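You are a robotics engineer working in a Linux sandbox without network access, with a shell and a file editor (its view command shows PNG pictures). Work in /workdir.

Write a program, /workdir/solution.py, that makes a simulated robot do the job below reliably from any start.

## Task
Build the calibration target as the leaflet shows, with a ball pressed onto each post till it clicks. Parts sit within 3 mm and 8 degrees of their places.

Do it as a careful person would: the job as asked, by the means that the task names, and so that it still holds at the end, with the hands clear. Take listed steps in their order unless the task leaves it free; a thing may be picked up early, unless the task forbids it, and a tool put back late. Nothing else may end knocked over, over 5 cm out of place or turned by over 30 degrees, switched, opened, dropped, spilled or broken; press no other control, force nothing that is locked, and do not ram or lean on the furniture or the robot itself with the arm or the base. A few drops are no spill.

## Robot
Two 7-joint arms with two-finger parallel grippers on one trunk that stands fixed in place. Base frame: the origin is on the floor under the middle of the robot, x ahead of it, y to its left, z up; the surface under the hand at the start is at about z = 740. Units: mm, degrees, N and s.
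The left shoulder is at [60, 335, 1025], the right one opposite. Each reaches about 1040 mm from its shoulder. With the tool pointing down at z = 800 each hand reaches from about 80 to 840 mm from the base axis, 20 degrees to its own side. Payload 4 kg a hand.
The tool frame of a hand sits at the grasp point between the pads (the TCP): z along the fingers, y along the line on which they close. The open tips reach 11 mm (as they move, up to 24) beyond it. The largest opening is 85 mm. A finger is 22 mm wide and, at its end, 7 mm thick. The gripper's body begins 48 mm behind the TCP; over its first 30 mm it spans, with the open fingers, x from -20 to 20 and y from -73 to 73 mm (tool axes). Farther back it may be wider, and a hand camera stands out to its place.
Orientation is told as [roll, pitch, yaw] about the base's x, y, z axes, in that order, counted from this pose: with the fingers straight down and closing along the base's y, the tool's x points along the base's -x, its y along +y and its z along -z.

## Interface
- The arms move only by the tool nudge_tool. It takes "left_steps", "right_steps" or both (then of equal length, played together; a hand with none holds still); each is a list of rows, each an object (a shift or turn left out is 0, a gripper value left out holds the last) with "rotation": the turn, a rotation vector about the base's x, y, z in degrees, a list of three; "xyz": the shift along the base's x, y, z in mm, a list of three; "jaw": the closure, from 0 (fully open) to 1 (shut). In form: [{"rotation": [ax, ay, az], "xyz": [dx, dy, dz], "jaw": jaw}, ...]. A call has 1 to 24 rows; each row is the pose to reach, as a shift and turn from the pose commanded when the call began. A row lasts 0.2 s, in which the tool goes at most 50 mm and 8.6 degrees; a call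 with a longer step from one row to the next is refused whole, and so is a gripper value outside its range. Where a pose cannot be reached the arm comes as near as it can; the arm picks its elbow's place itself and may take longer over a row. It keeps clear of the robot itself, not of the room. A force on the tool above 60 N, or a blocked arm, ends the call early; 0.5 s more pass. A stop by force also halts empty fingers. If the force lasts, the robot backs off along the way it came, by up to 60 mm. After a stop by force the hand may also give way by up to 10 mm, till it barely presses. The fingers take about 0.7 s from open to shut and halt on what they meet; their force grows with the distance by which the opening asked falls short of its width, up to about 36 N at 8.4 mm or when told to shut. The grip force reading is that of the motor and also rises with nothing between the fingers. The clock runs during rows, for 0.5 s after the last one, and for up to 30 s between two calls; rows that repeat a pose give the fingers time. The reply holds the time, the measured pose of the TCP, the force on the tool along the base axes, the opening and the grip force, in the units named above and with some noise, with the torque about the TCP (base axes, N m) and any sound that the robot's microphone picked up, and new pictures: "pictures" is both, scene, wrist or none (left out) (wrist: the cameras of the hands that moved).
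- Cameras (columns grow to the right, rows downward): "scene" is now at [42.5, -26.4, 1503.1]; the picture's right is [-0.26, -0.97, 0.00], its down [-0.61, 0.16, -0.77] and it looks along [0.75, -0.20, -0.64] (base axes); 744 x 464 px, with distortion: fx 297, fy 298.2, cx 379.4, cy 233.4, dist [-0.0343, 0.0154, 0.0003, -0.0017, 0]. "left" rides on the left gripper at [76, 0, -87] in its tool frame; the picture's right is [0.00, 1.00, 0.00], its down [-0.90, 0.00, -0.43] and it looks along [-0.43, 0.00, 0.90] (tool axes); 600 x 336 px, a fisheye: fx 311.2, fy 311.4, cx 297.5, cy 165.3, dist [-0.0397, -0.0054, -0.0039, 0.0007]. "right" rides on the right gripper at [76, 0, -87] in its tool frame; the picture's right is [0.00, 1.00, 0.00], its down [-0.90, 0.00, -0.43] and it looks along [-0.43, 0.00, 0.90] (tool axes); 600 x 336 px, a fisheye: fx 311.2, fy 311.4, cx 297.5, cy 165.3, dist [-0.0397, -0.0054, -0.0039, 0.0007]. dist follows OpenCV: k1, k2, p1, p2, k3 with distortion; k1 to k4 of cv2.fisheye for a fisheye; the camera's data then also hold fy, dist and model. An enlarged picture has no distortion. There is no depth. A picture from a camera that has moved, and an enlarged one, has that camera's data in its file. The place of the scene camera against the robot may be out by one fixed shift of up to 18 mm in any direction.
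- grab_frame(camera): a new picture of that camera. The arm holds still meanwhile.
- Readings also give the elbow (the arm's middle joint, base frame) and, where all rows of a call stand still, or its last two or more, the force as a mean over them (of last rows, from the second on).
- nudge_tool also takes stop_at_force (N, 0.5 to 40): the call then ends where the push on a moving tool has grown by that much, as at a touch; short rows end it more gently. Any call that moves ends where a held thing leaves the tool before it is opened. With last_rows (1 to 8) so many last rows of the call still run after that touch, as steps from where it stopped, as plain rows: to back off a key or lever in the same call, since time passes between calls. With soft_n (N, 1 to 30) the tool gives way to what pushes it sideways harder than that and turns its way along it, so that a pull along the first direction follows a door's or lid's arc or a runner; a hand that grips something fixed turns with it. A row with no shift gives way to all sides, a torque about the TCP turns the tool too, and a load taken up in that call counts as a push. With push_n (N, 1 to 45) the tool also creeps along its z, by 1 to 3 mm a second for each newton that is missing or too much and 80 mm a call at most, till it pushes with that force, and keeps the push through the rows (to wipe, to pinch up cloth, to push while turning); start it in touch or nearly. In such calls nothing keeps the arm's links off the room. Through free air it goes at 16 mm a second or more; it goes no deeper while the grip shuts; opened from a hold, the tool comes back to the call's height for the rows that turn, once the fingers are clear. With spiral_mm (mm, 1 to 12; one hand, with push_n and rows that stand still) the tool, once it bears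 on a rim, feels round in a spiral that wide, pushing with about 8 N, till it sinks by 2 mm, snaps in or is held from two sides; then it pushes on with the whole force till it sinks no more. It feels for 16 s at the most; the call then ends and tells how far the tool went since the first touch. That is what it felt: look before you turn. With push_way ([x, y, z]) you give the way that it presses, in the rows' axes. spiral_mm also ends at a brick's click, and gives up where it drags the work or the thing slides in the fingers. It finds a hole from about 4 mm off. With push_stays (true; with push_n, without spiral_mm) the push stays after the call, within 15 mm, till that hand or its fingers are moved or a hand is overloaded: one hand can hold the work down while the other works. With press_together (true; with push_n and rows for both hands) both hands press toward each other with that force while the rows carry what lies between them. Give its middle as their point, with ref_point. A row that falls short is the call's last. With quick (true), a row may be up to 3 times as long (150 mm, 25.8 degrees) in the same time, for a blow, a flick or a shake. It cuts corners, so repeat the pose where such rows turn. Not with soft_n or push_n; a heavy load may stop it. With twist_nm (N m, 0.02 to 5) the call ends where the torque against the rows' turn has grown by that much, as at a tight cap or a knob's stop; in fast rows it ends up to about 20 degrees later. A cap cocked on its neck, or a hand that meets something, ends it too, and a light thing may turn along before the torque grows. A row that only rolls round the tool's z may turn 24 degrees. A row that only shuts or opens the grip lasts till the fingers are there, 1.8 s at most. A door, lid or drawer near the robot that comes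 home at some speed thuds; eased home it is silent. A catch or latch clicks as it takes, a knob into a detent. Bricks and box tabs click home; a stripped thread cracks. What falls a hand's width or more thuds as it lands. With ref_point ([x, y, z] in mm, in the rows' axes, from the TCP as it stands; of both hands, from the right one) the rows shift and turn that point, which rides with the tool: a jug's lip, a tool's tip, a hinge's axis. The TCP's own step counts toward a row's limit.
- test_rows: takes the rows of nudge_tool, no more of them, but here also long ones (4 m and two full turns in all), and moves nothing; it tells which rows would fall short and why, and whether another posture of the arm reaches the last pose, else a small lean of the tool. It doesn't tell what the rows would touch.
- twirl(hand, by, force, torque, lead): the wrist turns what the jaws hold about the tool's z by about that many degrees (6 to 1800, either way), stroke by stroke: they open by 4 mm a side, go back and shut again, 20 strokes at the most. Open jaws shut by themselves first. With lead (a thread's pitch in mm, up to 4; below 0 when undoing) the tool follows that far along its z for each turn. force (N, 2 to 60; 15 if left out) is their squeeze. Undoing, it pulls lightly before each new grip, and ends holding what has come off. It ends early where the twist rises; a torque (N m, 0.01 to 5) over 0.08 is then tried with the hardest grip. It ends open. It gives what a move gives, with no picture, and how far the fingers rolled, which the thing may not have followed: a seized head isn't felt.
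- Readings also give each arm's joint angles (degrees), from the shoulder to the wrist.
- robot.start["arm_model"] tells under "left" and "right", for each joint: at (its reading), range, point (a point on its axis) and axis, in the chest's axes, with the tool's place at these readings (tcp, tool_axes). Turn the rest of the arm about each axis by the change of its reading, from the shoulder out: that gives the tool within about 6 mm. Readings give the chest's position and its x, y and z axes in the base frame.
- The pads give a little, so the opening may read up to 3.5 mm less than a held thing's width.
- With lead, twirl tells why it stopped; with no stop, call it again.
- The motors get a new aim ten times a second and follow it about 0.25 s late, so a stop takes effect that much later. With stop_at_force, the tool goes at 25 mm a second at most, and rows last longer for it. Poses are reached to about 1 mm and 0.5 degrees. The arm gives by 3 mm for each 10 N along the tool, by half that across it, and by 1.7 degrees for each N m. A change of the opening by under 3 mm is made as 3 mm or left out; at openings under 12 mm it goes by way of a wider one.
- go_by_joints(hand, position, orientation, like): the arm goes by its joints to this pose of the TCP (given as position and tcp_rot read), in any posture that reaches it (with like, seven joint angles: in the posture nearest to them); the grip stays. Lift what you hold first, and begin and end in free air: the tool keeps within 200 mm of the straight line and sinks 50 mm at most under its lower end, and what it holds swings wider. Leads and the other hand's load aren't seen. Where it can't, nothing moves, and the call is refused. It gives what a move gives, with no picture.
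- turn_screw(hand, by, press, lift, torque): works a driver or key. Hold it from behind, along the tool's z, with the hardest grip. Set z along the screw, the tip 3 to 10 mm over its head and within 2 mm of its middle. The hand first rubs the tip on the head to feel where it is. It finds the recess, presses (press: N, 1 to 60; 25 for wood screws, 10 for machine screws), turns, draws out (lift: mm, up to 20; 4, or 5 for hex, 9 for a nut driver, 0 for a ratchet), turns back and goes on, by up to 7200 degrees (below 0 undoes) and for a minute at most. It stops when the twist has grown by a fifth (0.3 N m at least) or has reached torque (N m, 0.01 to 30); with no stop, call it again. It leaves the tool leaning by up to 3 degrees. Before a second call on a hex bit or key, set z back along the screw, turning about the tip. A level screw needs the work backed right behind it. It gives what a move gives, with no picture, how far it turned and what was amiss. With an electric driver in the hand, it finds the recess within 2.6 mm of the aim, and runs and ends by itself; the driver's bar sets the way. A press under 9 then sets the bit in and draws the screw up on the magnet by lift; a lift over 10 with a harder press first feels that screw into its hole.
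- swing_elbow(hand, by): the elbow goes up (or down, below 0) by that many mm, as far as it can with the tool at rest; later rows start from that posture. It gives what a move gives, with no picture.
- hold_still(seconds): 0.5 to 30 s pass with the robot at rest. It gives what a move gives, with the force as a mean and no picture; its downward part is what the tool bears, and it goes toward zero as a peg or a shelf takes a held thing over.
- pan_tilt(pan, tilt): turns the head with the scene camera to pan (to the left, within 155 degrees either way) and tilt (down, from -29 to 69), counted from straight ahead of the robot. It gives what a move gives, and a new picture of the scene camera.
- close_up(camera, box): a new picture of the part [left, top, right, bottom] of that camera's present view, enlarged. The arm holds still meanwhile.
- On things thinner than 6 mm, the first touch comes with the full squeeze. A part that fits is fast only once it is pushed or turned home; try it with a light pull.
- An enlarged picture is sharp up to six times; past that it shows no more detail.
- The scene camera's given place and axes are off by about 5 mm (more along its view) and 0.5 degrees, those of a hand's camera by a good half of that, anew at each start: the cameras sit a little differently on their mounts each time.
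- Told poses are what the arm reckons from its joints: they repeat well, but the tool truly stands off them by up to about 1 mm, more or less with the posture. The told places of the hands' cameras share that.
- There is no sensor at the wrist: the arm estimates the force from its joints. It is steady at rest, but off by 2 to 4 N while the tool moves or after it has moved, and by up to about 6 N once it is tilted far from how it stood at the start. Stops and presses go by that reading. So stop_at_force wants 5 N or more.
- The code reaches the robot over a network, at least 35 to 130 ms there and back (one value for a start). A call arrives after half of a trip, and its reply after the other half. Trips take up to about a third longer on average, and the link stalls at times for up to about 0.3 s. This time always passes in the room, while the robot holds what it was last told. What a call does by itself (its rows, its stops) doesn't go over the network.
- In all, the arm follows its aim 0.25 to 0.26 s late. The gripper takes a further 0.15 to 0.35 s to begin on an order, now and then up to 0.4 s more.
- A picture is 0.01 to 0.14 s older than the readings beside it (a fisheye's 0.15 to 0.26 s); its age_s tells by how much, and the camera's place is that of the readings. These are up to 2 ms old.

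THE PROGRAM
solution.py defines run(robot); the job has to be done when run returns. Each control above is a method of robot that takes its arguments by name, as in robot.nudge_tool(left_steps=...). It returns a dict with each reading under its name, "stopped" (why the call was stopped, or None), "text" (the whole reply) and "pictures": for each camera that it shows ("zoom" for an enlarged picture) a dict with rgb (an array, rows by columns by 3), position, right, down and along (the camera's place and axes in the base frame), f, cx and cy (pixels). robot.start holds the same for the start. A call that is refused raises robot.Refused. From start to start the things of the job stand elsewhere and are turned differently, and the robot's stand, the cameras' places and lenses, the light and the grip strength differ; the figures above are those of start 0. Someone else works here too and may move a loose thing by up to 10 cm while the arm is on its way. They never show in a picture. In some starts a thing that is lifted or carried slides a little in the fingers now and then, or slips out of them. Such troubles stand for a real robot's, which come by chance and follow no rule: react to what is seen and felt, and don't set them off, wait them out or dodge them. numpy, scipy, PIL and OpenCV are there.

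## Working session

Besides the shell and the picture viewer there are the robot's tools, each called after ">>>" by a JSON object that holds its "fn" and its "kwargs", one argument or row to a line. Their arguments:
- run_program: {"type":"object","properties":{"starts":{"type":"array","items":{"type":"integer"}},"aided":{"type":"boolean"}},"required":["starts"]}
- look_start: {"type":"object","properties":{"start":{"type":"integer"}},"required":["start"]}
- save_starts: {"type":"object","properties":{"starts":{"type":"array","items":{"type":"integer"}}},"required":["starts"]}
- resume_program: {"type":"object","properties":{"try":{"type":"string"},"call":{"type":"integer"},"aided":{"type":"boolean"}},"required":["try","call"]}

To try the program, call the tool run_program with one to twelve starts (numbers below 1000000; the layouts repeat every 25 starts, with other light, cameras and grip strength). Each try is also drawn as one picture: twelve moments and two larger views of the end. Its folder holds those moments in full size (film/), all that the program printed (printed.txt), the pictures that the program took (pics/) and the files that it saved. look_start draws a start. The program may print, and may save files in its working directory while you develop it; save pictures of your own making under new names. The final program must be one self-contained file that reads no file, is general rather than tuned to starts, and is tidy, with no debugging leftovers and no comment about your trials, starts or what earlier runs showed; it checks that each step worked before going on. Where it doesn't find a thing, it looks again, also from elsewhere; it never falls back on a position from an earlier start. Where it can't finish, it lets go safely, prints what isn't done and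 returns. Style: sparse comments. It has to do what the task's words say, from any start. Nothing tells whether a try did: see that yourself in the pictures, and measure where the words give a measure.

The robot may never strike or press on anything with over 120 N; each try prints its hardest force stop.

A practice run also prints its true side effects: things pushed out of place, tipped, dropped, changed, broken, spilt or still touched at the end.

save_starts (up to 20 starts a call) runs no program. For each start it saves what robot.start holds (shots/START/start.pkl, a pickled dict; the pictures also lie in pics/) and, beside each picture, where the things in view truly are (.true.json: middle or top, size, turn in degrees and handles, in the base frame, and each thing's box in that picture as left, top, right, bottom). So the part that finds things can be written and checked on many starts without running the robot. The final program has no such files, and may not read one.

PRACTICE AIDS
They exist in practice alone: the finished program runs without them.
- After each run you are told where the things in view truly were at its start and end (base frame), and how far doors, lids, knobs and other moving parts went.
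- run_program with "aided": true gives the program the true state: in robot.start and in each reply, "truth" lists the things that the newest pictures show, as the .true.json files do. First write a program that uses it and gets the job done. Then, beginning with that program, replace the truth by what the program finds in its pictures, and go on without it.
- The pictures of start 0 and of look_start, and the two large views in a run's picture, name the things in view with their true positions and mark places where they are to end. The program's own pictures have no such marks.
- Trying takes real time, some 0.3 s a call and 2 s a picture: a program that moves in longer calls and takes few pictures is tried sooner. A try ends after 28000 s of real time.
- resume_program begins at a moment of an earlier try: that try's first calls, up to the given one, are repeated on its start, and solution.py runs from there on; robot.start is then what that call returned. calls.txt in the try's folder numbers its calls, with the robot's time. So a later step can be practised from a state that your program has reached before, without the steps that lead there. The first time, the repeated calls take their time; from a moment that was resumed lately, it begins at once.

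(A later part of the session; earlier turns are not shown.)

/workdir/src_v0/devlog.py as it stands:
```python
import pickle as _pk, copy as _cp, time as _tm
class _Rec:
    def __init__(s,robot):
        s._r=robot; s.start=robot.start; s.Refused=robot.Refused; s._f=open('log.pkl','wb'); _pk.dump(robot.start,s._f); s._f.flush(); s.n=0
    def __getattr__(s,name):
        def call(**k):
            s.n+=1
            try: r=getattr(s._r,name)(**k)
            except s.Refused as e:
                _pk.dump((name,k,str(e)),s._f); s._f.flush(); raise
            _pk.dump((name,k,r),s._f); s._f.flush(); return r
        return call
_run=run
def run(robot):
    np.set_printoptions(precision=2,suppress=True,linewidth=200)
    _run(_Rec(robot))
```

```bash
cd /workdir; grep "====\|pick\|INJECT\|TROUBLE\|set down\|drag\|inspect\|shut\|follow\|touch\|spot yellow" runs/026_start28/notes.txt | sed -n '/==== yellow 3/,$p' | head -60 | cut -c1-200
```

```text
321 ==== yellow 3
329 inspect yellow left 0.69 [432.7 145.1 749.8] yaw -136.9 tilt 94.1 was [431.2 141.3 755.5] yaw 59.5 tilt 95.3 aim [[1.0, 3.0, 5.0], [-4.0, 0.0, 5.0]]
329 pick yellow right 8.8 49/-40 45/60 open 29.0 hold 3.9 goal [440. 180. 740.] yaw 30.0 tilt 0.0
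338 follow yellow 0.89 322 [ 1.6 -1.7 -0.1] 0.3
343 follow yellow 0.86 321 [-0.2  0.4 -0.1] -0.1
347 shut 14.0 19.2 [ 0.2 -0.2  1.3]
349 INJECT drop yellow [447. 142. 788.]
352 TROUBLE Trouble('the yellow part was dropped on purpose') 
360 spot yellow [(0.57, [418.0, 121.0, 758.0], 88), (0.55, [421.0, 123.0, 753.0], 109)]
360 ==== yellow 4
368 inspect yellow left 0.71 [431.7 153.2 749.3] yaw 151.1 tilt 94.0 was [428.6 148.1 756.8] yaw 159.9 tilt 88.5 aim [[7.0, 7.0, 10.0], [3.0, 2.0, 10.0]]
368 pick yellow left 10.1 41/68 53/60 open 29.0 hold 3.6 goal [440. 180. 740.] yaw -150.0 tilt 0.0
371 follow yellow 0.82 244 [2.4 1.3 0.1] -0.0
376 follow yellow 0.56 317 [ 0.  -0.1  0.3] -0.0
380 shut 14.0 19.3 [-0.7 -1.2  0.9]
391 set down [ 0.3 -0.3 -0.6] [-0.3 -0.4 -0.9]
400 spot yellow [(0.69, [440.0, 178.0, 769.0], 0), (0.51, [450.0, 182.0, 753.0], 113)]
400 ==== yellow 5
408 inspect yellow left 0.6 [438.8 180.8 739. ] yaw 31.5 tilt 0.1 was [439.9 177.8 740. ] yaw -32.7 tilt 0.1 aim [[4.0, 3.0, 1.0], [-0.0, -5.0, 1.0]]
408 pick yellow left 1.1 0/3 0/4 open 29.0 hold 11.0 goal [606.4 -37.3 749.8] yaw 32.9 tilt 0.0
411 follow yellow 0.74 324 [ 2.7 -1.3 -0. ] -1.6
416 follow yellow 0.75 317 [-1.1  0.3 -0.1] -0.1
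420 shut 14.0 18.9 [-0.7 -0.9 -0.2]
427 INJECT drop yellow [608. -39. 852.]
430 TROUBLE Trouble('the yellow part was dropped on purpose') 
438 spot yellow [(0.62, [576.0, -36.0, 753.0], 123), (0.3, [588.0, -33.0, 749.0], 83)]
438 ==== yellow 6
446 inspect yellow right 0.75 [588.9 -24.5 778.3] yaw 72.4 tilt 129.6 was [597.1 -25.  768.6] yaw 78.9 tilt 122.8 aim [[1.0, 11.0, -7.0], [8.0, -5.0, -7.0]]
446 pick yellow right 22.0 4/-153 4/-123 open 29.0 hold 4.5 goal [451.2 199.3 778.7] yaw 102.4 tilt 129.6
449 follow yellow 0.87 314 [-0.   0.3  0. ] -0.2
454 follow yellow 0.75 300 [ 0.1 -0.2  0. ] 0.0
458 shut 21.1 32.8 [-1.7  0.4  0.3]
459 TROUBLE Trouble('the fingers did not close well on the yellow part') 
467 spot yellow [(0.46, [562.0, -36.0, 771.0], 94), (0.31, [583.0, -34.0, 758.0], 50)]
467 ==== yellow 7
475 inspect yellow right 0.69 [589.4 -25.4 778.2] yaw 71.6 tilt 129.6 was [589.2 -26.2 773.3] yaw -54.6 tilt 94.0 aim [[10.0, 4.0, 12.0], [4.0, 6.0, 12.0]]
475 pick yellow right 22.1 4/-154 4/-79 open 29.0 hold 4.4 goal [434.4  -8.4 778.7] yaw 146.6 tilt 129.6
478 follow yellow 0.87 314 [-0.2  0.6  0.1] -0.1
483 follow yellow 0.75 300 [0.2 0.1 0. ] 0.0
487 shut 21.1 31.1 [0.5 0.3 1.7]
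488 TROUBLE Trouble('the fingers did not close well on the yellow part') 
496 spot yellow [(0.46, [562.0, -36.0, 771.0], 94), (0.3, [588.0, -33.0, 749.0], 83)]
496 ==== yellow 8
504 inspect yellow right 0.79 [589.4 -25.4 777.8] yaw 71.3 tilt 129.5 was [589.1 -26.4 773.3] yaw -54.4 tilt 94.1 aim [[10.0, 4.0, 12.0], [4.0, 6.0, 12.0]]
504 pick yellow right 22.3 4/-154 4/-79 open 29.0 hold 4.0 goal [434.5  -8.3 778.6] yaw 146.3 tilt 129.5
507 follow yellow 0.87 314 [-0.1  0.5  0.1] -0.1
512 follow yellow 0.74 300 [0.2 0.1 0.1] 0.1
516 shut 21.1 30.0 [-1.2  0.6  1.8]
517 TROUBLE Trouble('the fingers did not close well on the yellow part') 
525 spot yellow [(0.46, [562.0, -36.0, 771.0], 94), (0.31, [589.0, -35.0, 749.0], 80)]
525 ==== yellow 9
533 inspect yellow right 0.82 [589.5 -26.  778. ] yaw 70.7 tilt 129.6 was [589.5 -27.5 773.3] yaw 102.4 tilt 94.1 aim [[10.0, 4.0, 12.0], [4.0, 6.0, 12.0]]
533 drag yellow left 0/-120 [-75.   2.   0.]
539 follow yellow 0.85 315 [-0.5 -0.2  0.1] -0.0
542 touch [-0.5 -0.3 10.3] [-0.3  0.2  1.9]
542 TROUBLE Trouble('the fingertips did not find the top of the yellow part') 
551 spot yellow [(0.46, [562.0, -36.0, 771.0], 94), (0.3, [588.0, -34.0, 749.0], 83)]
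551 ==== yellow 10
559 inspect yellow right 0.74 [589.5 -25.9 778.1] yaw 71.1 tilt 129.5 was [589.3 -27.2 773. ] yaw -49.9 tilt 93.6 aim [[10.0, 4.0, 12.0], [4.0, 6.0, 12.0]]
559 pick yellow right 22.4 7/-154 7/-79 open 29.0 hold 3.9 goal [434.6  -8.3 778.6] yaw 146.1 tilt 129.5
```

```bash
cd /workdir && ls && wc -l src/*.py && cat mk.sh && cat src/50_plan.py
```

```text
V.pkl
an1.py
an10.py
an2.py
an3.py
an4.py
an5.py
an6.py
an7.py
an8.py
an9.py
balls.pkl
c.py
dbg.py
dev_last.py
ed.py
lint.py
mk.sh
mont.py
o1.txt
o2.txt
p1.py
p2.py
pics
runs
s9.pkl
shots
slips.py
solution.py
src
src_bak_1343
src_v0
start0
summ.py
t1.py
t10.py
t11.py
t12.py
t13.py
t14.py
t15.py
t16.py
t17.py
t18.py
t19.py
t2.py
t20.py
t21.py
t22.py
t23.py
t3.py
t4.py
t5.py
t6.py
t7.py
t8.py
t9.py
x1.py
   124 src/10_base.py
   178 src/20_shapes.py
   224 src/30_vision.py
   286 src/40_arm.py
   351 src/50_plan.py
   352 src/60_survey.py
   304 src/70_bench.py
   322 src/80_job.py
    32 src/devlog.py
    22 src/e1.py
    23 src/e2.py
    50 src/e3.py
    39 src/e4.py
    17 src/e5.py
    28 src/e6.py
    45 src/e7.py
    13 src/e8.py
    44 src/x0.py
    25 src/xlib.py
  2479 total
#!/bin/bash
cd /workdir
if [ "$1" = final ]; then python3 - <<'P'
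import glob,re
parts=[''.join(l for l in open(f) if not l.lstrip().startswith('note(')).strip('\n') for f in sorted(glob.glob('src/[1-8]*.py'))]
s='\n\n\n'.join(parts)+'\n'
assert 'note(' not in s
open('solution.py','w').write(s)
P
else f=""; for a in "$@"; do f="$f src/$a.py"; done; cat src/[1-8]*.py $f src/devlog.py > solution.py; fi
python3 -c "import runpy;runpy.run_path('solution.py')" && date
# ---------------------------------------------------------------- planning

CEILING = TABLE + 130


class Thing:
    """A shape at a pose that may be off sideways by doubt (mm)."""

    def __init__(self, name, T, doubt=0.0):
        self.name, self.shape, self.T, self.doubt, self.seen_from = name, SHAPES[name], T, doubt, np.zeros(3)

    @property
    def middle(self):
        return place(self.T, self.shape.middle)

    @property
    def top(self):
        return place(self.T, self.shape.points)[:, 2].max()

    def box(self, margin):
        return place(self.T, corners(self.shape.points.min(0) - margin, self.shape.points.max(0) + margin))


class Relief:
    """A map of heights over the table."""
    CELL, CORNER, SIZE = 2.0, np.array([100.0, -850.0]), (550, 850)

    def __init__(self, things, ground=None):
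        self.maps = {0: np.full(self.SIZE, TABLE, np.float32) if ground is None else ground.copy()}
        for thing in things:
            for solid in thing.shape.cover:
                self.add(solid, thing.T, thing.doubt)

    @classmethod
    def cells(cls, points):
        index = np.clip(np.round((points[..., :2] - cls.CORNER) / cls.CELL).astype(int), 0, np.array(cls.SIZE) - 1)
        return index[..., 0], index[..., 1]

    def add(self, solid, T, doubt):
        points = place(T, solid.points)
        rows, columns = self.cells(np.array([points.min(0) - doubt - 2, points.max(0) + doubt + 2]))
        window = np.s_[rows[0]:rows[1] + 1, columns[0]:columns[1] + 1]
        xy = np.stack(np.mgrid[window], -1) * self.CELL + self.CORNER
        planes = solid.planes @ inv(T)
        under = planes[:, 2] < -1e-4
        z = -(xy @ planes[:, :2].T + planes[:, 3]) / np.where(under, planes[:, 2], np.maximum(planes[:, 2], 1e-6))
        top = z[..., ~under].min(-1)
        top = np.where(top >= z[..., under].max(-1), top, 0).astype(np.float32)
        self.maps[0][window] = np.maximum(self.maps[0][window], spread(top, doubt / self.CELL))

    def height(self, points, margin=0):
        if margin not in self.maps:
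            self.maps[margin] = spread(self.maps[0], margin / self.CELL)
        return self.maps[margin][self.cells(points)]

    def rise(self, points, margin):
        """How far the points have to go up to clear all that lies within the margin beside them."""
        return (self.height(points, margin) - points[..., 2]).max(-1)

    def hand_rise(self, T, opening, margin):
        pads, rest = hand_skin(opening)
        return np.maximum(self.rise(place(T, pads), margin) + 1.6, self.rise(place(T, rest), margin + 5) + 6)


class Grip:
    """Tool poses in a part's frame that close on it squarely, and the points of it that the pads may bear on."""

    def __init__(self, width, poses, touch, gap=GAP, cost=0.0):
        self.width, self.poses, self.touch, self.cost = width, poses, touch, cost
        self.opening = min(width + 2 * gap, FULL_OPENING)

    def hold(self, grasp):
        """How deep inside the pads' outline the part is touched, in mm."""
        q = place(inv(grasp), self.touch)
        return np.minimum(11 - np.abs(q[..., 0]), tip_depth(self.width) - q[..., 2]).max(-1)


def grasps(name, width, yaws, bite, slide=0.0):
    poses = []
    for lean in np.arange(-180, 180, 7.5):
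        R = turn(Y * lean) @ DOWN
        droop = max(-bite * R[2, 2], 0) + 11 * abs(R[2, 0])
        if name == "ball":
            heights = [0.0] if abs(lean) < 70 else []
        elif name == "tile":
            heights = [POCKET_DEPTH + 2.2 + droop, 2.5 + droop] if abs(lean) <= 60 else [TILE_HEIGHT / 2]
        else:
            height = max(FOOT_HEIGHT + 2.5 + droop, POSTS[name][0] - (30 if abs(lean) <= 60 else 42) + slide)
            heights = [height] if abs(lean) < 160 else []
        for height in heights:
            poses.append(pose(R=turn(yaws[:, None] * Z)) @ pose(Z * height - R[:, 2] * (tip_depth(width) - bite), R))
    return np.concatenate(poses)


@functools.cache
def grips(name):
    """The usual way to hold a part, and those for tight spots."""
    if name == "ball":
        width, touch, yaws, bite = 2 * BALL_RADIUS, np.zeros((1, 3)), np.arange(0, 360, 7.5), 10.0
    elif name == "tile":
        touch = np.vstack([at_height(np.vstack([disc(7, 8), [0, 0]]), z) for z in (3, 9, 15)])
        width, yaws, bite = np.ptp(TILE_OUTLINE), np.arange(0, 360, 90), 4.0
    else:
        touch = np.arange(FOOT_HEIGHT + 3, POSTS[name][0] - PIN_LENGTH - 3)[:, None] * Z
        width, yaws, bite = 2 * SHAFT_RADIUS, np.r_[0:360:15, -5, 5, 175, 185], 7.0
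    usual = grasps(name, width, yaws, bite)
    found = [Grip(width, usual, touch), Grip(width, usual, touch, 3.5, 4.0)]
    if name == "ball":
        found.append(Grip(width, np.concatenate([grasps(name, width, yaws, shallow) for shallow in (7.0, 4.5)]), touch, cost=1.0))
    if name in POSTS:
        found.append(Grip(width, np.concatenate([grasps(name, width, yaws, bite, s) for s in (-22, 18)]), touch, 5.0, 4.0))
        length = POSTS[name][0]
        if length < FULL_OPENING - 8:
            ends = [pose(Z * length / 2, turn(Z * roll) @ turn(X * side)) @ pose([x, 0, bite - tip_depth(length)])
                    for roll in np.arange(0, 360, 5) for side in (90, -90) for x in (-6, -3, 0, 3, 6)]
            found.append(Grip(length, np.array(ends), Z[None] * length / 2))
    return found


def lean_of(T):
    return angle(T[..., :3, 2], -Z)


def aloft(T, points):
    """Tool poses raised till these points of the tool's frame are all above the ceiling."""
    return shifted(T, np.maximum(CEILING - place(T, points)[..., 2].min(-1), 30)[..., None] * Z)


def strain(arm, T, lift=0.0):
    """A cost that grows near the arm's limits, at these poses and above them."""
    ease = np.minimum(arm.ease(T), arm.ease(shifted(T, np.multiply.outer(lift, Z))) + 5)
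    cost = np.where(ease > 6, (np.maximum(28 - ease, 0) / 12) ** 2, np.inf)
    for failed in arm.unreached:
        cost += 8 * ((np.linalg.norm(T[..., :2, 3] - failed[:2, 3], axis=-1) < 70) & (twist(T, failed) < 30))
    return cost


def crowding(relief, T, opening):
    """A cost for the hand at these poses that grows as things come near it."""
    return sum(np.where(relief.hand_rise(T, opening, margin) > 0.5, cost, 0)
               for margin, cost in ((2, np.inf), (4, 2.0), (8, 0.7), (14, 0.3)))


Plan = collections.namedtuple("Plan", "cost arm grip grasp goal")


def free_grasps(part, relief, arms):
    """The grasps that can be had on a part where it lies: arm, grip, tool poses in the part's frame and their costs."""
    frame, options = part.T, []
    if part.name == "ball":
        frame = pose(part.T[:3, 3], turn(Z * np.degrees(np.arctan2(part.T[1, 2], part.T[0, 2]))))
    elif part.name in POSTS:
        frame = turned(part.T, [np.degrees(np.arctan2(part.T[2, 1], part.T[2, 0]))])[0]
    for grip in grips(part.name):
        picks = frame @ grip.poses
        picks = picks[(np.abs(picks[:, 2, 1]) < (0.5 if part.name == "tile" else 0.14)) & (lean_of(picks) < 68)]
        picks = picks[np.max([arm.ease(picks) for arm in arms], 0) > 3]
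        picks = shifted(picks, np.maximum(relief.hand_rise(picks, grip.opening, 2), 0)[:, None] * Z)
        picks = picks[grip.hold(inv(part.T) @ picks) > 2.4]
        found = inv(part.T) @ picks
        cost = crowding(relief, picks, grip.opening) + np.maximum(6.5 - grip.hold(found), 0) * 0.6 + (lean_of(picks) / 35) ** 2
        cost += grip.cost + np.where(np.abs(found[:, 2, 1]) > 0.75, 4, 0)
        if part.name in POSTS:
            cost += np.maximum(25 - angle(place(found, CAMERA_MOUNT[:3, 3][None])[:, 0] - part.shape.middle, Z), 0) / 12
        options += [(arm, grip, found, cost + strain(arm, picks, CEILING - TABLE)) for arm in arms]
    return options


def best_plan(part, options, goals, goal_costs, relief, most_lean):
    """The cheapest way to take a part to one of the goal poses in one of these grasps, if there is one."""
    best = None
    for arm, grip, held, held_costs in options:
        worthwhile = held_costs < (best.cost if best else np.inf)
        held, held_costs = held[worthwhile], held_costs[worthwhile]
        upward = np.einsum("gk,hkj->hgj", goals[:, 2, :3], held[:, :3, :3])
        lean = np.degrees(np.arccos(np.clip(-upward[..., 2], -1, 1)))
        i, j = np.nonzero((lean <= most_lean) & (np.abs(upward[..., 1]) < 0.14))
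        cost = held_costs[i] + np.broadcast_to(goal_costs, len(goals))[j] + (lean[i, j] / 25) ** 2
        order = np.argsort(cost)[:30000]
        puts = goals[j[order]] @ held[i[order]]
        cost = cost[order] + strain(arm, puts, np.maximum(CEILING - goals[j[order], 2, 3], 40))
        cost += np.abs(arm.roll(puts) - arm.roll(part.T @ held)[i[order]]) / 150
        ranked = np.argsort(cost)[:min(np.isfinite(cost).sum(), 3000)]
        for first in range(0, len(ranked), 100):
            batch = ranked[first:first + 100]
            if best and cost[batch[0]] > best.cost:
                break
            total = cost[batch] + crowding(relief, puts[batch], min(grip.width + 2 * GAP, FULL_OPENING))
            if total.min() < (best.cost if best else np.inf):
                k = order[batch[total.argmin()]]
                best = Plan(total.min(), arm, grip, held[i[k]], goals[j[k]])
    return best


def righting_cost(part, poses, relief, arms):
    """About what it would cost to take a tipped part at these poses, leaning toward its foot."""
    foot = unit(-poses[:, :3, 2] * [1, 1, 0])
    lean = np.minimum(tilt(poses) / 2 + 8, 56)[:, None]
    R = turn(np.cross(foot, Z) * lean) @ turn(np.degrees(np.arctan2(foot[:, 1], foot[:, 0]))[:, None] * Z) @ DOWN
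    picks = pose(place(poses, part.shape.middle[None])[:, 0] - 18 * R[:, :, 2] + 10 * Z, R)
    return np.min([strain(arm, T, CEILING - TABLE) + crowding(relief, T, 40) for arm in arms for T in turned(picks, (0, 180))], 0)


def resting_places(part, relief, arms):
    """Poses on free spots of the table from which a part is easier to take than now, and their costs."""
    spots = at_height(np.mgrid[380:621:30, -450:451:30].reshape(2, -1).T, TABLE)
    cost = np.linalg.norm(spots - part.middle, axis=1) / 400 + np.abs(spots[:, 0] - 450) / 150
    cost += sum(np.where(relief.height(spots, margin) > TABLE, fine, 0) for margin, fine in ((50, np.inf), (70, 1), (90, 0.5)))
    chosen = []
    while len(chosen) < 6 and np.isfinite(cost.min()):
        chosen.append((spots[cost.argmin()], cost.min()))
        cost[np.linalg.norm(spots - chosen[-1][0], axis=1) < 110] = np.inf
    if not chosen:
        raise Trouble("there is no room on the table")
    lies = [(np.eye(3), 0.0)]
    if tilt(part.T) > 35:
        axis = unit(np.cross(part.T[:3, 2], Z))
        lies.append((part.T[:3, :3], 17.0))
        if part.name == "ball":
            lies += [(turn(axis * (tilt(part.T) - left)) @ part.T[:3, :3], fine)
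                     for left, fine in ((10, 2.0), (20, 5.0), (100, 9.0)) if left < tilt(part.T) - 20]
    goals, costs = [], []
    for (R, fine), (spot, spot_cost) in itertools.product(lies, chosen):
        poses = pose(R=turn(np.arange(0, 360, 15)[:, None] * Z) @ R)
        offset = place(poses, part.shape.middle[None])[:, 0] * [1, 1, 0] + Z * (part.shape.body @ R[2]).min()
        goals.append(shifted(poses, spot - offset))
        costs.append(fine + spot_cost + (2 * righting_cost(part, goals[-1], relief, arms) if fine > 6 else np.zeros(len(poses))))
    goals, costs = np.concatenate(goals), np.concatenate(costs)
    unchanged = (np.linalg.norm(goals[:, :3, 3] - part.T[:3, 3], axis=1) < 50) & (twist(goals, part.T) < 30)
    return goals[~unchanged], costs[~unchanged]


ATTITUDES = np.array([R @ turn(Z * (yaw - heading(R))) @ DOWN for R in leaning((15, 30), 45) for yaw in range(0, 360, 15)])


def fingertips_on(point, R):
    """Tool poses that put the lowest edge of the shut fingertips on a point."""
    toe = np.clip(-50 * R[..., 2, :] * [1, 1, 0], [-5, -2, 0], [5, 2, 0]) + Z * (tip_depth(0) - 6)
    return pose(point + Z * 6 - (R @ toe[..., None])[..., 0], R)


def drag_shifts(part, around, arms):
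    """Free shifts of a low part along the table, with costs that tell how hard it is to grip after them."""
    body = place(part.T, skin(part.shape.cover, 5.0))
    ways = unit(at_height(disc(1, 24), 0)) @ turn(Z * np.degrees(np.arctan2(part.T[1, 2], part.T[0, 2]))).T
    if part.name == "blue":
        ways = ways[::6]
    room = cv2.distanceTransform((around.maps[0] < body[:, 2].min() + 3).astype(np.uint8), cv2.DIST_L2, 3) * Relief.CELL
    touching, found = (room[Relief.cells(body)] == 0).mean(), []
    for length in (15, 30, 50, 75, 105, 140):
        left = room[Relief.cells(body + np.linspace(0.1, 1, 10)[:, None, None, None] * length * ways[:, None])]
        clear = (left == 0).mean(-1).max(0) <= touching
        ways, left = ways[clear], np.minimum(left[-1, clear], 30).mean(-1)
        for k in np.argsort(-left)[:8]:
            moved = Thing(part.name, shifted(part.T, length * ways[k]), 1.0)
            options = free_grasps(moved, Relief([moved], around.maps[0]), arms)
            cost = min(costs.min(initial=25) for *_, costs in options)
            found.append((cost + (30 - left[k]) / 6 + abs(moved.middle[0] - 450) / 60 + length / 60, length * ways[k]))
    return sorted(found, key=lambda item: item[0])


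def best_drag(part, relief, arms):
    """An arm, a pose of its shut fingertips on top of a low part, and a stroke that draws the part into the open."""
    tops = part.middle[None]
    if part.name == "blue":
        tops = np.vstack([tops, place(part.T, Z[None] * FOOT_HEIGHT / 2)])
    tops = np.c_[tops[:, :2], Relief([part]).height(tops)]
    soles = np.where(np.abs(ATTITUDES[:, 2, :2]) < 0.1, [5, 7], 0)
    best = np.inf, None
    for shift_cost, shift in drag_shifts(part, relief, arms):
        way, length = unit(shift), np.linalg.norm(shift)
        rolls = part.name == "ball" or (part.name == "blue" and abs(way @ part.T[:3, 2]) < 0.5)
        grasp = np.sum(np.abs(way @ ATTITUDES[:, :, :2]) * soles, 1) + 4
        for top, offset in itertools.product(tops, (0, -3, 3, 6) if rolls else (0, -3, 3)):
            if shift_cost > best[0]:
                return best[1]
            # A part that rolls goes half as far as the fingertips, and only till they leave its top.
            gain = np.clip(offset + grasp, 0.1, length) if rolls else np.full(len(grasp), length)
            starts = fingertips_on(top - offset * (way if rolls else np.cross(Z, way)), ATTITUDES)
            strokes = (1 + rolls) * gain[:, None] * way
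            poses = np.array([shifted(starts, strokes * s) for s in np.linspace(0, 1, 5)])
            cost = shift_cost + length / gain / 2 + (lean_of(starts) / 20) ** 2
            cost += np.where(rolls & (offset > grasp), np.inf, abs(offset) / 6)
            for arm in arms:
                total = cost + strain(arm, poses[::4], CEILING - TABLE).max(0)
                hopeful = np.argsort(total)[:min(np.sum(total < best[0]), 60)]
                total = total[hopeful] + sum(np.where(relief.hand_rise(poses[:, hopeful], 0, margin).max(0) > 0, fine, 0)
                                             for margin, fine in ((0, np.inf), (2, 4), (4, 1)))
                if total.min(initial=np.inf) < best[0]:
                    best = total.min(), (arm, starts[hopeful[total.argmin()]], strokes[hopeful[total.argmin()]])
    if best[1] is None:
        raise Trouble(f"the {part.name} part can be neither gripped nor drawn out")
    return best[1]


def viewpoints(arm, point, distance, sights, relief, most_slant=42):
    """Tool poses, lines of sight and costs for seeing a point at these angles (aside, down) from the tool's z."""
    rays = np.concatenate([ATTITUDES @ turn(Y * -pitch) @ turn(X * aside) @ Z for aside, pitch in sights])
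    R = np.tile(ATTITUDES, (len(sights), 1, 1))
    R, rays = R[angle(rays, -Z) < most_slant], rays[angle(rays, -Z) < most_slant]
    T = pose(point - R @ CAMERA_MOUNT[:3, 3], R)
    points = np.vstack(hand_skin(FULL_OPENING))[::5]
    away = np.maximum((CEILING + 5 - place(T, points)[..., 2].min(-1)) / -rays[:, 2], distance)
    T = shifted(T, -rays * away[:, None])
    cost = strain(arm, T) + (lean_of(T) / 25) ** 2 + (away - distance) / 100
    cost += np.linalg.norm(T[:, :3, 3] - arm.pose[:3, 3], axis=1) / 1500
    cost += np.where(relief.rise(point - rays[:, None] * np.arange(25, 260, 4)[:, None], 4) > 0, 3, 0)
    cost[relief.rise(place(T, points), 26) > -15] = np.inf
    best = np.argsort(cost)[:np.isfinite(cost).sum()]
    return T[best], rays[best], cost[best]


def two_sides(arm, point, relief):
    """A cost, and two tool poses that show a point from well apart."""
    T, rays, cost = (found[:300] for found in viewpoints(arm, point, 200, [(-28, 14), (28, 14), (0, 8), (0, 38)], relief))
    if not len(T):
        return np.inf, T
    apart = angle(rays[:, None], rays)
    total = cost[:, None] + cost + (np.maximum(55 - apart, 0) / 10) ** 2 + twist(T[:, None], T) / 60
    return total.min(), T[list(np.unravel_index(total.argmin(), total.shape))]


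def four_sides(arm, point, relief):
    """A cost, and tool poses that show a point slantwise from all round."""
    T, rays, cost = viewpoints(arm, point, 200, [(-43, 26), (43, 26), (-28, 24), (28, 24), (0, 38), (0, 46)], relief, 62)
    if not len(T):
        return np.inf, T
    total = cost + (angle(at_height(ngon(4, 1.1, 45), -1)[:, None], rays) / 10) ** 2
    return total.min(1).sum(), T[np.unique(total.argmin(1))]


def route(arm, goal, relief, level, step):
    """Tool poses to the goal: up till hand and load are above the level, across, and down."""
    start = arm.pose
    points = np.vstack(hand_skin(round(arm.opening)) + ((place(arm.held, arm.part.shape.points),) if arm.part else ()))
    for back in (0, 70, 140, 220):
        for lift in (0, 25, 50, 75, 105, 150):
            ends = [shifted(T, Z * max(level + lift - place(T, points)[:, 2].min(), 0)) for T in (start, goal)]
            inner = [arm.drawn_in(T, back) for T in ends]
            ends = [arm.drawn_in(T, 0) for T in ends]
            poses = arm.path(start, [ends[0], inner[0], inner[1], ends[1], goal], step)
            swept = place(np.concatenate([between(a, b, step=15, step_turn=4) for a, b in zip([start, *poses], poses)]), points)
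            sideways = np.minimum(*(np.linalg.norm((swept - place(T, points))[..., :2], axis=-1).max(-1) for T in (start, goal)))
            low = np.where(sideways > 12, level - 12 - swept[..., 2].min(-1), 0).max()
            blocked = max(np.where(sideways > 12, relief.rise(swept, 6) + 5, 0).max(),
                          np.where(sideways > 60, relief.rise(swept, 26) + 10, 0).max())
            if max(low, blocked) <= 0 and arm.ease(poses, roll=False).min() > -2:
                return poses
    raise Trouble(f"no free way for the {arm.name} hand")
```

```bash
cd /workdir && cat src/70_bench.py
```

```text
# ---------------------------------------------------------------- keeping track of the bench

SEATS = ("tile", "blue", "green", "yellow", "red", "red ball", "yellow ball", "green ball", "blue ball")
GLANCES = ((35.0, 45.0), (-35.0, 45.0))


def part_for(seat):
    return seat.split()[-1]


def seat_poses(seat):
    """The poses on the plate at which a part sits in that seat."""
    if seat == "tile":
        return pose(-Z * POCKET_DEPTH)[None]
    length, _, symmetry, socket = POSTS[seat.split()[0]]
    height, step = (length - PIN_LENGTH + BALL_FLAT, 15) if part_for(seat) == "ball" else (0, symmetry)
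    return pose([*socket, height - SOCKET_DEPTH], turn(np.arange(0, 360, step)[:, None] * Z))


def level_fit(view, thing, radius, yaw=4.0):
    """Refits a thing at its height and tilt. Gives its pose, the share of edge found and the number of edge points."""
    starts = [thing.T] + level_slides(view, thing.shape, thing.T, radius, 2)
    slack = [4, 4, 0.3, 0.01, 0.01, 0.01 if thing.name == "ball" else yaw]
    return best_fit([view], thing.shape, starts, slack, reaches=(3, 1.5, 0.8, 0.5))


class Bench:
    """What is known of the things on the table, and the looks and moves that keep it up to date."""

    def __init__(self, robot):
        self.link = Link(robot)
        self.arms = [Arm(self.link, name) for name in HANDS]
        self.plate = self.leaflet = self.ground = None
        self.boards, self.loose, self.seated, self.attempts, self.phantoms = [], [], {}, [], []
        self.scene_fix = np.eye(4)

    def supports(self):
        return [self.plate] * bool(self.plate) + self.boards

    def mounted(self):
        return [Thing(part_for(seat), self.plate.T @ T) for seat, T in self.seated.items()]

    def things(self):
        return self.supports() + [self.leaflet] * bool(self.leaflet) + self.mounted() + self.loose

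    def relief(self, *without):
        return Relief([thing for thing in self.things() if thing not in without], self.ground)

    def wanted(self, name):
        """How many of these parts have to lie loose."""
        held = sum(arm.part.name == name for arm in self.arms if arm.part)
        return sum(part_for(seat) == name and seat not in self.seated for seat in SEATS) - held

    def go(self, arm, goal, level=CEILING):
        """Moves one hand through free air, with the other one out of its way."""
        for other in self.arms:
            if other is not arm and goal is not arm.rest:
                self.park(other)
        for attempt in range(3):
            awry = arm.twisted and not arm.part and attempt < 2
            if arm.is_at(goal) and not awry:
                return
            if awry or attempt == 2:
                self.regain(arm)
            way = route(arm, goal, self.relief(), level, 20.0 if arm.part else 40.0)
            if arm.follow(way):
                raise Trouble(f"the {arm.name} hand was stopped on its way")
            arm.settle()
            note("go", arm.name, attempt, len(way), arm.is_at(goal), (arm.posture(arm.pose)[1] - arm.reading("elbow")[2]).round())
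            arm.raise_elbow()
        if not arm.is_at(goal):
            arm.unreached.append(goal)
            raise Trouble(f"the {arm.name} hand cannot get there")

    def regain(self, arm):
        """Takes an arm out of an awkward posture."""
        for _ in range(4):
            arm.follow(route(arm, arm.rest, self.relief(), CEILING + 100, 30.0))
            if arm.pose[2, 3] > CEILING + 90:
                note("jump", arm.name, arm.pose[:3, 3], arm.reading("joint angles"))
                return arm.jump(arm.rest)
            self.link("swing_elbow", hand=arm.name, by=-40.0)

    def park(self, arm):
        self.go(arm, arm.rest)

    def scene(self, pan=0.0, down=51.0):
        """The head's view, with the hands out of it."""
        for arm in self.arms:
            self.park(arm)
        if np.abs(np.subtract(self.link.readings["head pan, tilt"], [pan, down])).max() > 0.5:
            self.link("pan_tilt", pan=pan, tilt=down)
        lens, tiles = self.link.robot.start["pictures"]["scene"], []
        for side in itertools.product((-1, 1), repeat=2):
            middle = [lens["cx"], lens["cy"]] + lens["f"] * np.multiply(side, [0.375, 0.22])
            half = lens["f"] * np.array([0.385, 0.24])
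            box = np.clip(np.r_[middle - half, middle + half], 0, lens["rgb"].shape[1::-1] * 2)
            tiles.append(self.link("close_up", camera="scene", box=box.tolist())["pictures"]["zoom"])
        view = mosaic(tiles, told_pose(tiles[0]) @ self.scene_fix)
        view.rgb *= balance(view, self.relief())
        return view

    def screened(self, view, subject):
        """The view, knowing which things may hide the subject."""
        things = [thing for thing in self.things() if thing not in self.loose or subject not in self.supports()]
        things = [thing for thing in things if np.linalg.norm(thing.middle - subject.middle) > 3 and thing not in self.boards]
        view.screens += [(solid, thing.T) for thing in things for solid in thing.shape.cover]
        view.screens += [(solid, arm.pose @ arm.held) for arm in self.arms if arm.part and arm.part is not subject
                         for solid in arm.part.shape.cover]
        return view

    def look(self, arm, thing, margin):
        return self.screened(arm.look(thing.box(margin)), thing)

    def overview(self, point, radius, arms=None):
        """Goes to see a piece of the table from above. Gives the arm and its view."""
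        relief = self.relief()
        options = [(arm, *viewpoints(arm, point, 1.9 * radius, [(0, 22)], relief)) for arm in arms or self.arms]
        arm, T, _, _ = min(options, key=lambda option: option[3].min(initial=np.inf))
        if not len(T):
            raise Trouble("no hand can look there")
        self.go(arm, T[0])
        return arm, arm.look(point + at_height(disc(radius, 8), 0))

    def prepare(self, view):
        """Calibrates the cameras and measures the things that lie under the parts."""
        self.leaflet = find_leaflet(view)
        self.leaflet.doubt = 30.0
        for arm in self.arms:
            self.calibrate(arm)
        self.find_plate(view)
        self.find_boards(view)
        T = register(view, self.supports())
        note("register", T[:3, 3] - view.eye)
        self.scene_fix = inv(view.T) @ T
        view.T = T
        self.leaflet = find_leaflet(view)
        note("leaflet", show(self.leaflet.T))

    def calibrate(self, arm):
        arm.set_opening(FULL_OPENING)
        results = []
        for x, y, yaw in ((380, 220, 90), (380, 360, 110), (420, 120, 60), (340, 420, 20)):
            self.go(arm, pose([x, y * arm.side, CEILING + 60], turn(Z * yaw * arm.side) @ DOWN))
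            results.append(arm.calibrate())
            note("calibrate", arm.name, round(results[-1][0], 2), results[-1][1][:3, 3])
            if results[-1][0] > 0.7:
                break
        arm.mount = max(results, key=lambda result: result[0])[1]
        gains = balance(arm.look(place(arm.pose, corners([-50, -70, 150], [70, 70, 150]))), self.relief())
        arm.gains = gains / gains.mean()
        note("gains", arm.gains)

    def find_plate(self, scene):
        def score(share, plate):
            parts = [Thing(seat, plate.T @ T) for seat, T in self.seated.items() if part_for(seat) != "ball"]
            return share + 0.04 * sum(presence(view, part) > 0.5 for part in parts), plate

        for other in itertools.chain([scene], (self.scene(*head) for head in GLANCES)):
            for rough in plate_places(other):
                _, view = self.overview(rough[:3, 3], 150)
                fits = [score(*fixture(view, "plate", turned(rough, (half - 3, half + 3)), 45)) for half in (0, 180)]
                share, plate = max(fits, key=lambda found: found[0])
                note("plate", round(share, 2), show(plate.T), [round(f[0], 2) for f in fits])
                if share > 0.33:
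                    self.plate = plate
                    return
        raise Lost("the plate is not to be seen")

    def find_boards(self, scene):
        self.boards = []
        for rough in board_places(scene):
            names = [name for name in BOARDS if name not in [board.name for board in self.boards]]
            if names and np.linalg.norm(rough[:2, 3] - self.plate.T[:2, 3]) > 130:
                _, view = self.overview(rough[:3, 3], 175)
                fits = [fixture(view, name, turned(rough, range(0, 360, 90)), 45) for name in names]
                share, board = max(fits, key=lambda found: found[0])
                note("board", [round(f[0], 2) for f in fits], board.name, show(board.T))
                self.boards += [board] * int(share > 0.33)

    def survey(self):
        """Brings all up to date from the head's view."""
        view = self.scene()
        if self.ground is None:
            self.prepare(view)
        self.loose = []
        if not self.stays(view, self.plate):
            self.find_plate(view)
        if not all([self.stays(view, board) for board in self.boards]):
            self.find_boards(view)
        if not self.stays(view, self.leaflet):
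            self.leaflet = find_leaflet(view)
        for seat, thing in zip(list(self.seated), self.mounted()):
            note("seated", seat, round(presence(view, thing), 2))
            if presence(view, thing) < 0.25:
                del self.seated[seat]
        self.ground = hull_of(view, self.spot(view))

    def stays(self, scene, thing):
        scene.screens = []
        T, share, _ = fit([self.screened(scene, thing)], thing.shape, thing.T, [3, 3, 0.01, 0.002, 0.002, 1], reaches=(3, 2, 1))
        scene.screens = []
        note("stays", thing.name, round(share, 2), (T[:3, 3] - thing.T[:3, 3]).round(1))
        return share > 0.27 and np.abs(place(T, thing.shape.points) - place(thing.T, thing.shape.points)).max() < 6

    def spot(self, view):
        """Adds the loose parts that the view shows. Gives the mask of foreign things."""
        def cover(things, mask):
            for thing in things:
                view.silhouette(thing.shape.cover, thing.T, mask)
            return mask

        taken = cover([self.leaflet] + self.mounted() + self.loose, np.zeros(view.rgb.shape[:2], np.uint8))
        strange = foreign(view, cover(self.supports(), taken.copy()))
        level = view.on_level(np.stack(np.meshgrid(*map(np.arange, taken.shape[::-1])), -1), TABLE + 25)
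        taken |= strange | (np.abs(level[..., 0] - 640) > 400) | (np.abs(level[..., 1]) > 800)
        for solid, T in view.screens:
            view.silhouette([solid], T, taken)
        supports = Relief(self.supports())
        for name in ("tile", *POSTS, "ball"):
            missing = self.wanted(name) - sum(thing.name == name for thing in self.loose)
            if missing > 0:
                free = 1 - spread(taken, 1)
                found = find_post(view, name, free, supports) if name in POSTS else FINDERS[name](view, free, supports)
                found = [(score, self.perched(thing, view)) for score, thing in found]
                found = [(score - 0.25 * self.refuted(thing, view), thing) for score, thing in found
                         if free[cover([thing], np.zeros_like(free)) > 0].sum() > 0.4 * cover([thing], np.zeros_like(free)).sum()]
                found.sort(key=lambda item: -item[0])
                note("spot", name, [(round(score, 2), thing.middle.round().tolist(), round(tilt(thing.T))) for score, thing in found[:missing + 1]])
                new = [thing for score, thing in found if score > {"tile": 0.4, "ball": 0.3}.get(name, 0.1)][:missing]
                for thing in new:
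                    thing.seen_from = view.eye
                self.loose += new
                cover(new, taken)
        return strange

    def perched(self, thing, view):
        """A ball that is seen in line with the pin of a bare post is taken to have dropped onto it."""
        for seat in SEATS:
            if thing.name == part_for(seat) == "ball" and seat not in self.seated and seat.split()[0] in self.seated:
                ball = Thing("ball", shifted(self.plate.T @ seat_poses(seat)[0], Z * PIN_LENGTH / 2), 3.0)
                aside = np.linalg.norm(np.cross(ball.middle - view.eye, unit(thing.middle - view.eye)))
                if aside < 7 and not self.refuted(ball, view):
                    return ball
        return thing

    def refuted(self, thing, view):
        """How often a closer look has found nothing where this view seems to show a thing."""
        return sum(other.name == thing.name and np.linalg.norm(other.middle - thing.middle) < 20
                   and np.linalg.norm(other.seen_from - view.eye) < 80 for other in self.phantoms)

    def tried(self, part):
        """How often work on such a part has begun at this place."""
        return sum(name == part.name and np.linalg.norm(middle - part.middle) < 20 for name, middle in self.attempts)

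    def search(self, name):
        """The loose parts of that name. If none is known, it looks from elsewhere."""
        heads = list(GLANCES)
        spots = [np.array([x, y, TABLE]) for y in (0, 280, -280, 560, -560) for x in (740, 450)]
        while not any(thing.name == name for thing in self.loose):
            if heads:
                self.spot(self.scene(*heads.pop(0)))
            elif spots:
                _, view = self.overview(spots.pop(0), 190)
                view.rgb *= balance(view, self.relief())
                self.spot(view)
            else:
                raise Lost(f"no {name} part is to be found")
        return [thing for thing in self.loose if thing.name == name]

    def sighting(self, arm, part):
        """A point on the hand camera's line of sight to a loose part."""
        if part.name not in POSTS:
            return part.middle
        view = arm.look_round(part.middle, 115)
        free = 1 - view.silhouette(self.leaflet.shape.cover, self.leaflet.T)
        points = [middle for _, middle in colour_patches(view, part.name, free, part.middle[2])]
        return min(points, key=lambda point: np.linalg.norm(point - part.middle), default=part.middle)

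    def inspect(self, part):
        """Measures a loose part from several sides."""
        relief, sides = self.relief(), four_sides if part.name == "ball" else two_sides
        arm, _, stations = min(((arm, *sides(arm, part.middle, relief)) for arm in self.arms), key=lambda option: option[1])
        if not len(stations):
            raise Trouble(f"no hand can look at the {part.name} part")
        views, points, radius = [], [], np.linalg.norm(part.shape.points - part.shape.middle, axis=1).max() + 16
        for T in sorted(stations, key=lambda T: abs(arm.roll(T) - arm.reading("joint angles")[6])):
            self.go(arm, T)
            points.append(self.sighting(arm, part))
            views.append(self.screened(arm.look_round(points[-1], radius), part))
        if part.name == "ball":
            T, share = fit_ball(views, part.middle)
        elif part.name == "tile":
            T, share = fit_tile(views, part.T)
        else:
            shares = [colour_share(part.name, view.rgb) for view in views]
            T, share = fit_post(views, shares, part.name, meeting(views, points), None, 22)[0]
        note("inspect", part.name, arm.name, round(share, 2), show(T), "was", show(part.T), "aim", (np.array(points) - place(T, part.shape.middle)).round().tolist())
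        if share < 0.3:
            self.phantoms.append(part)
            raise Trouble(f"the {part.name} part is not where it seemed")
        part.T, part.doubt = rested(part.shape, T), 0.0
```

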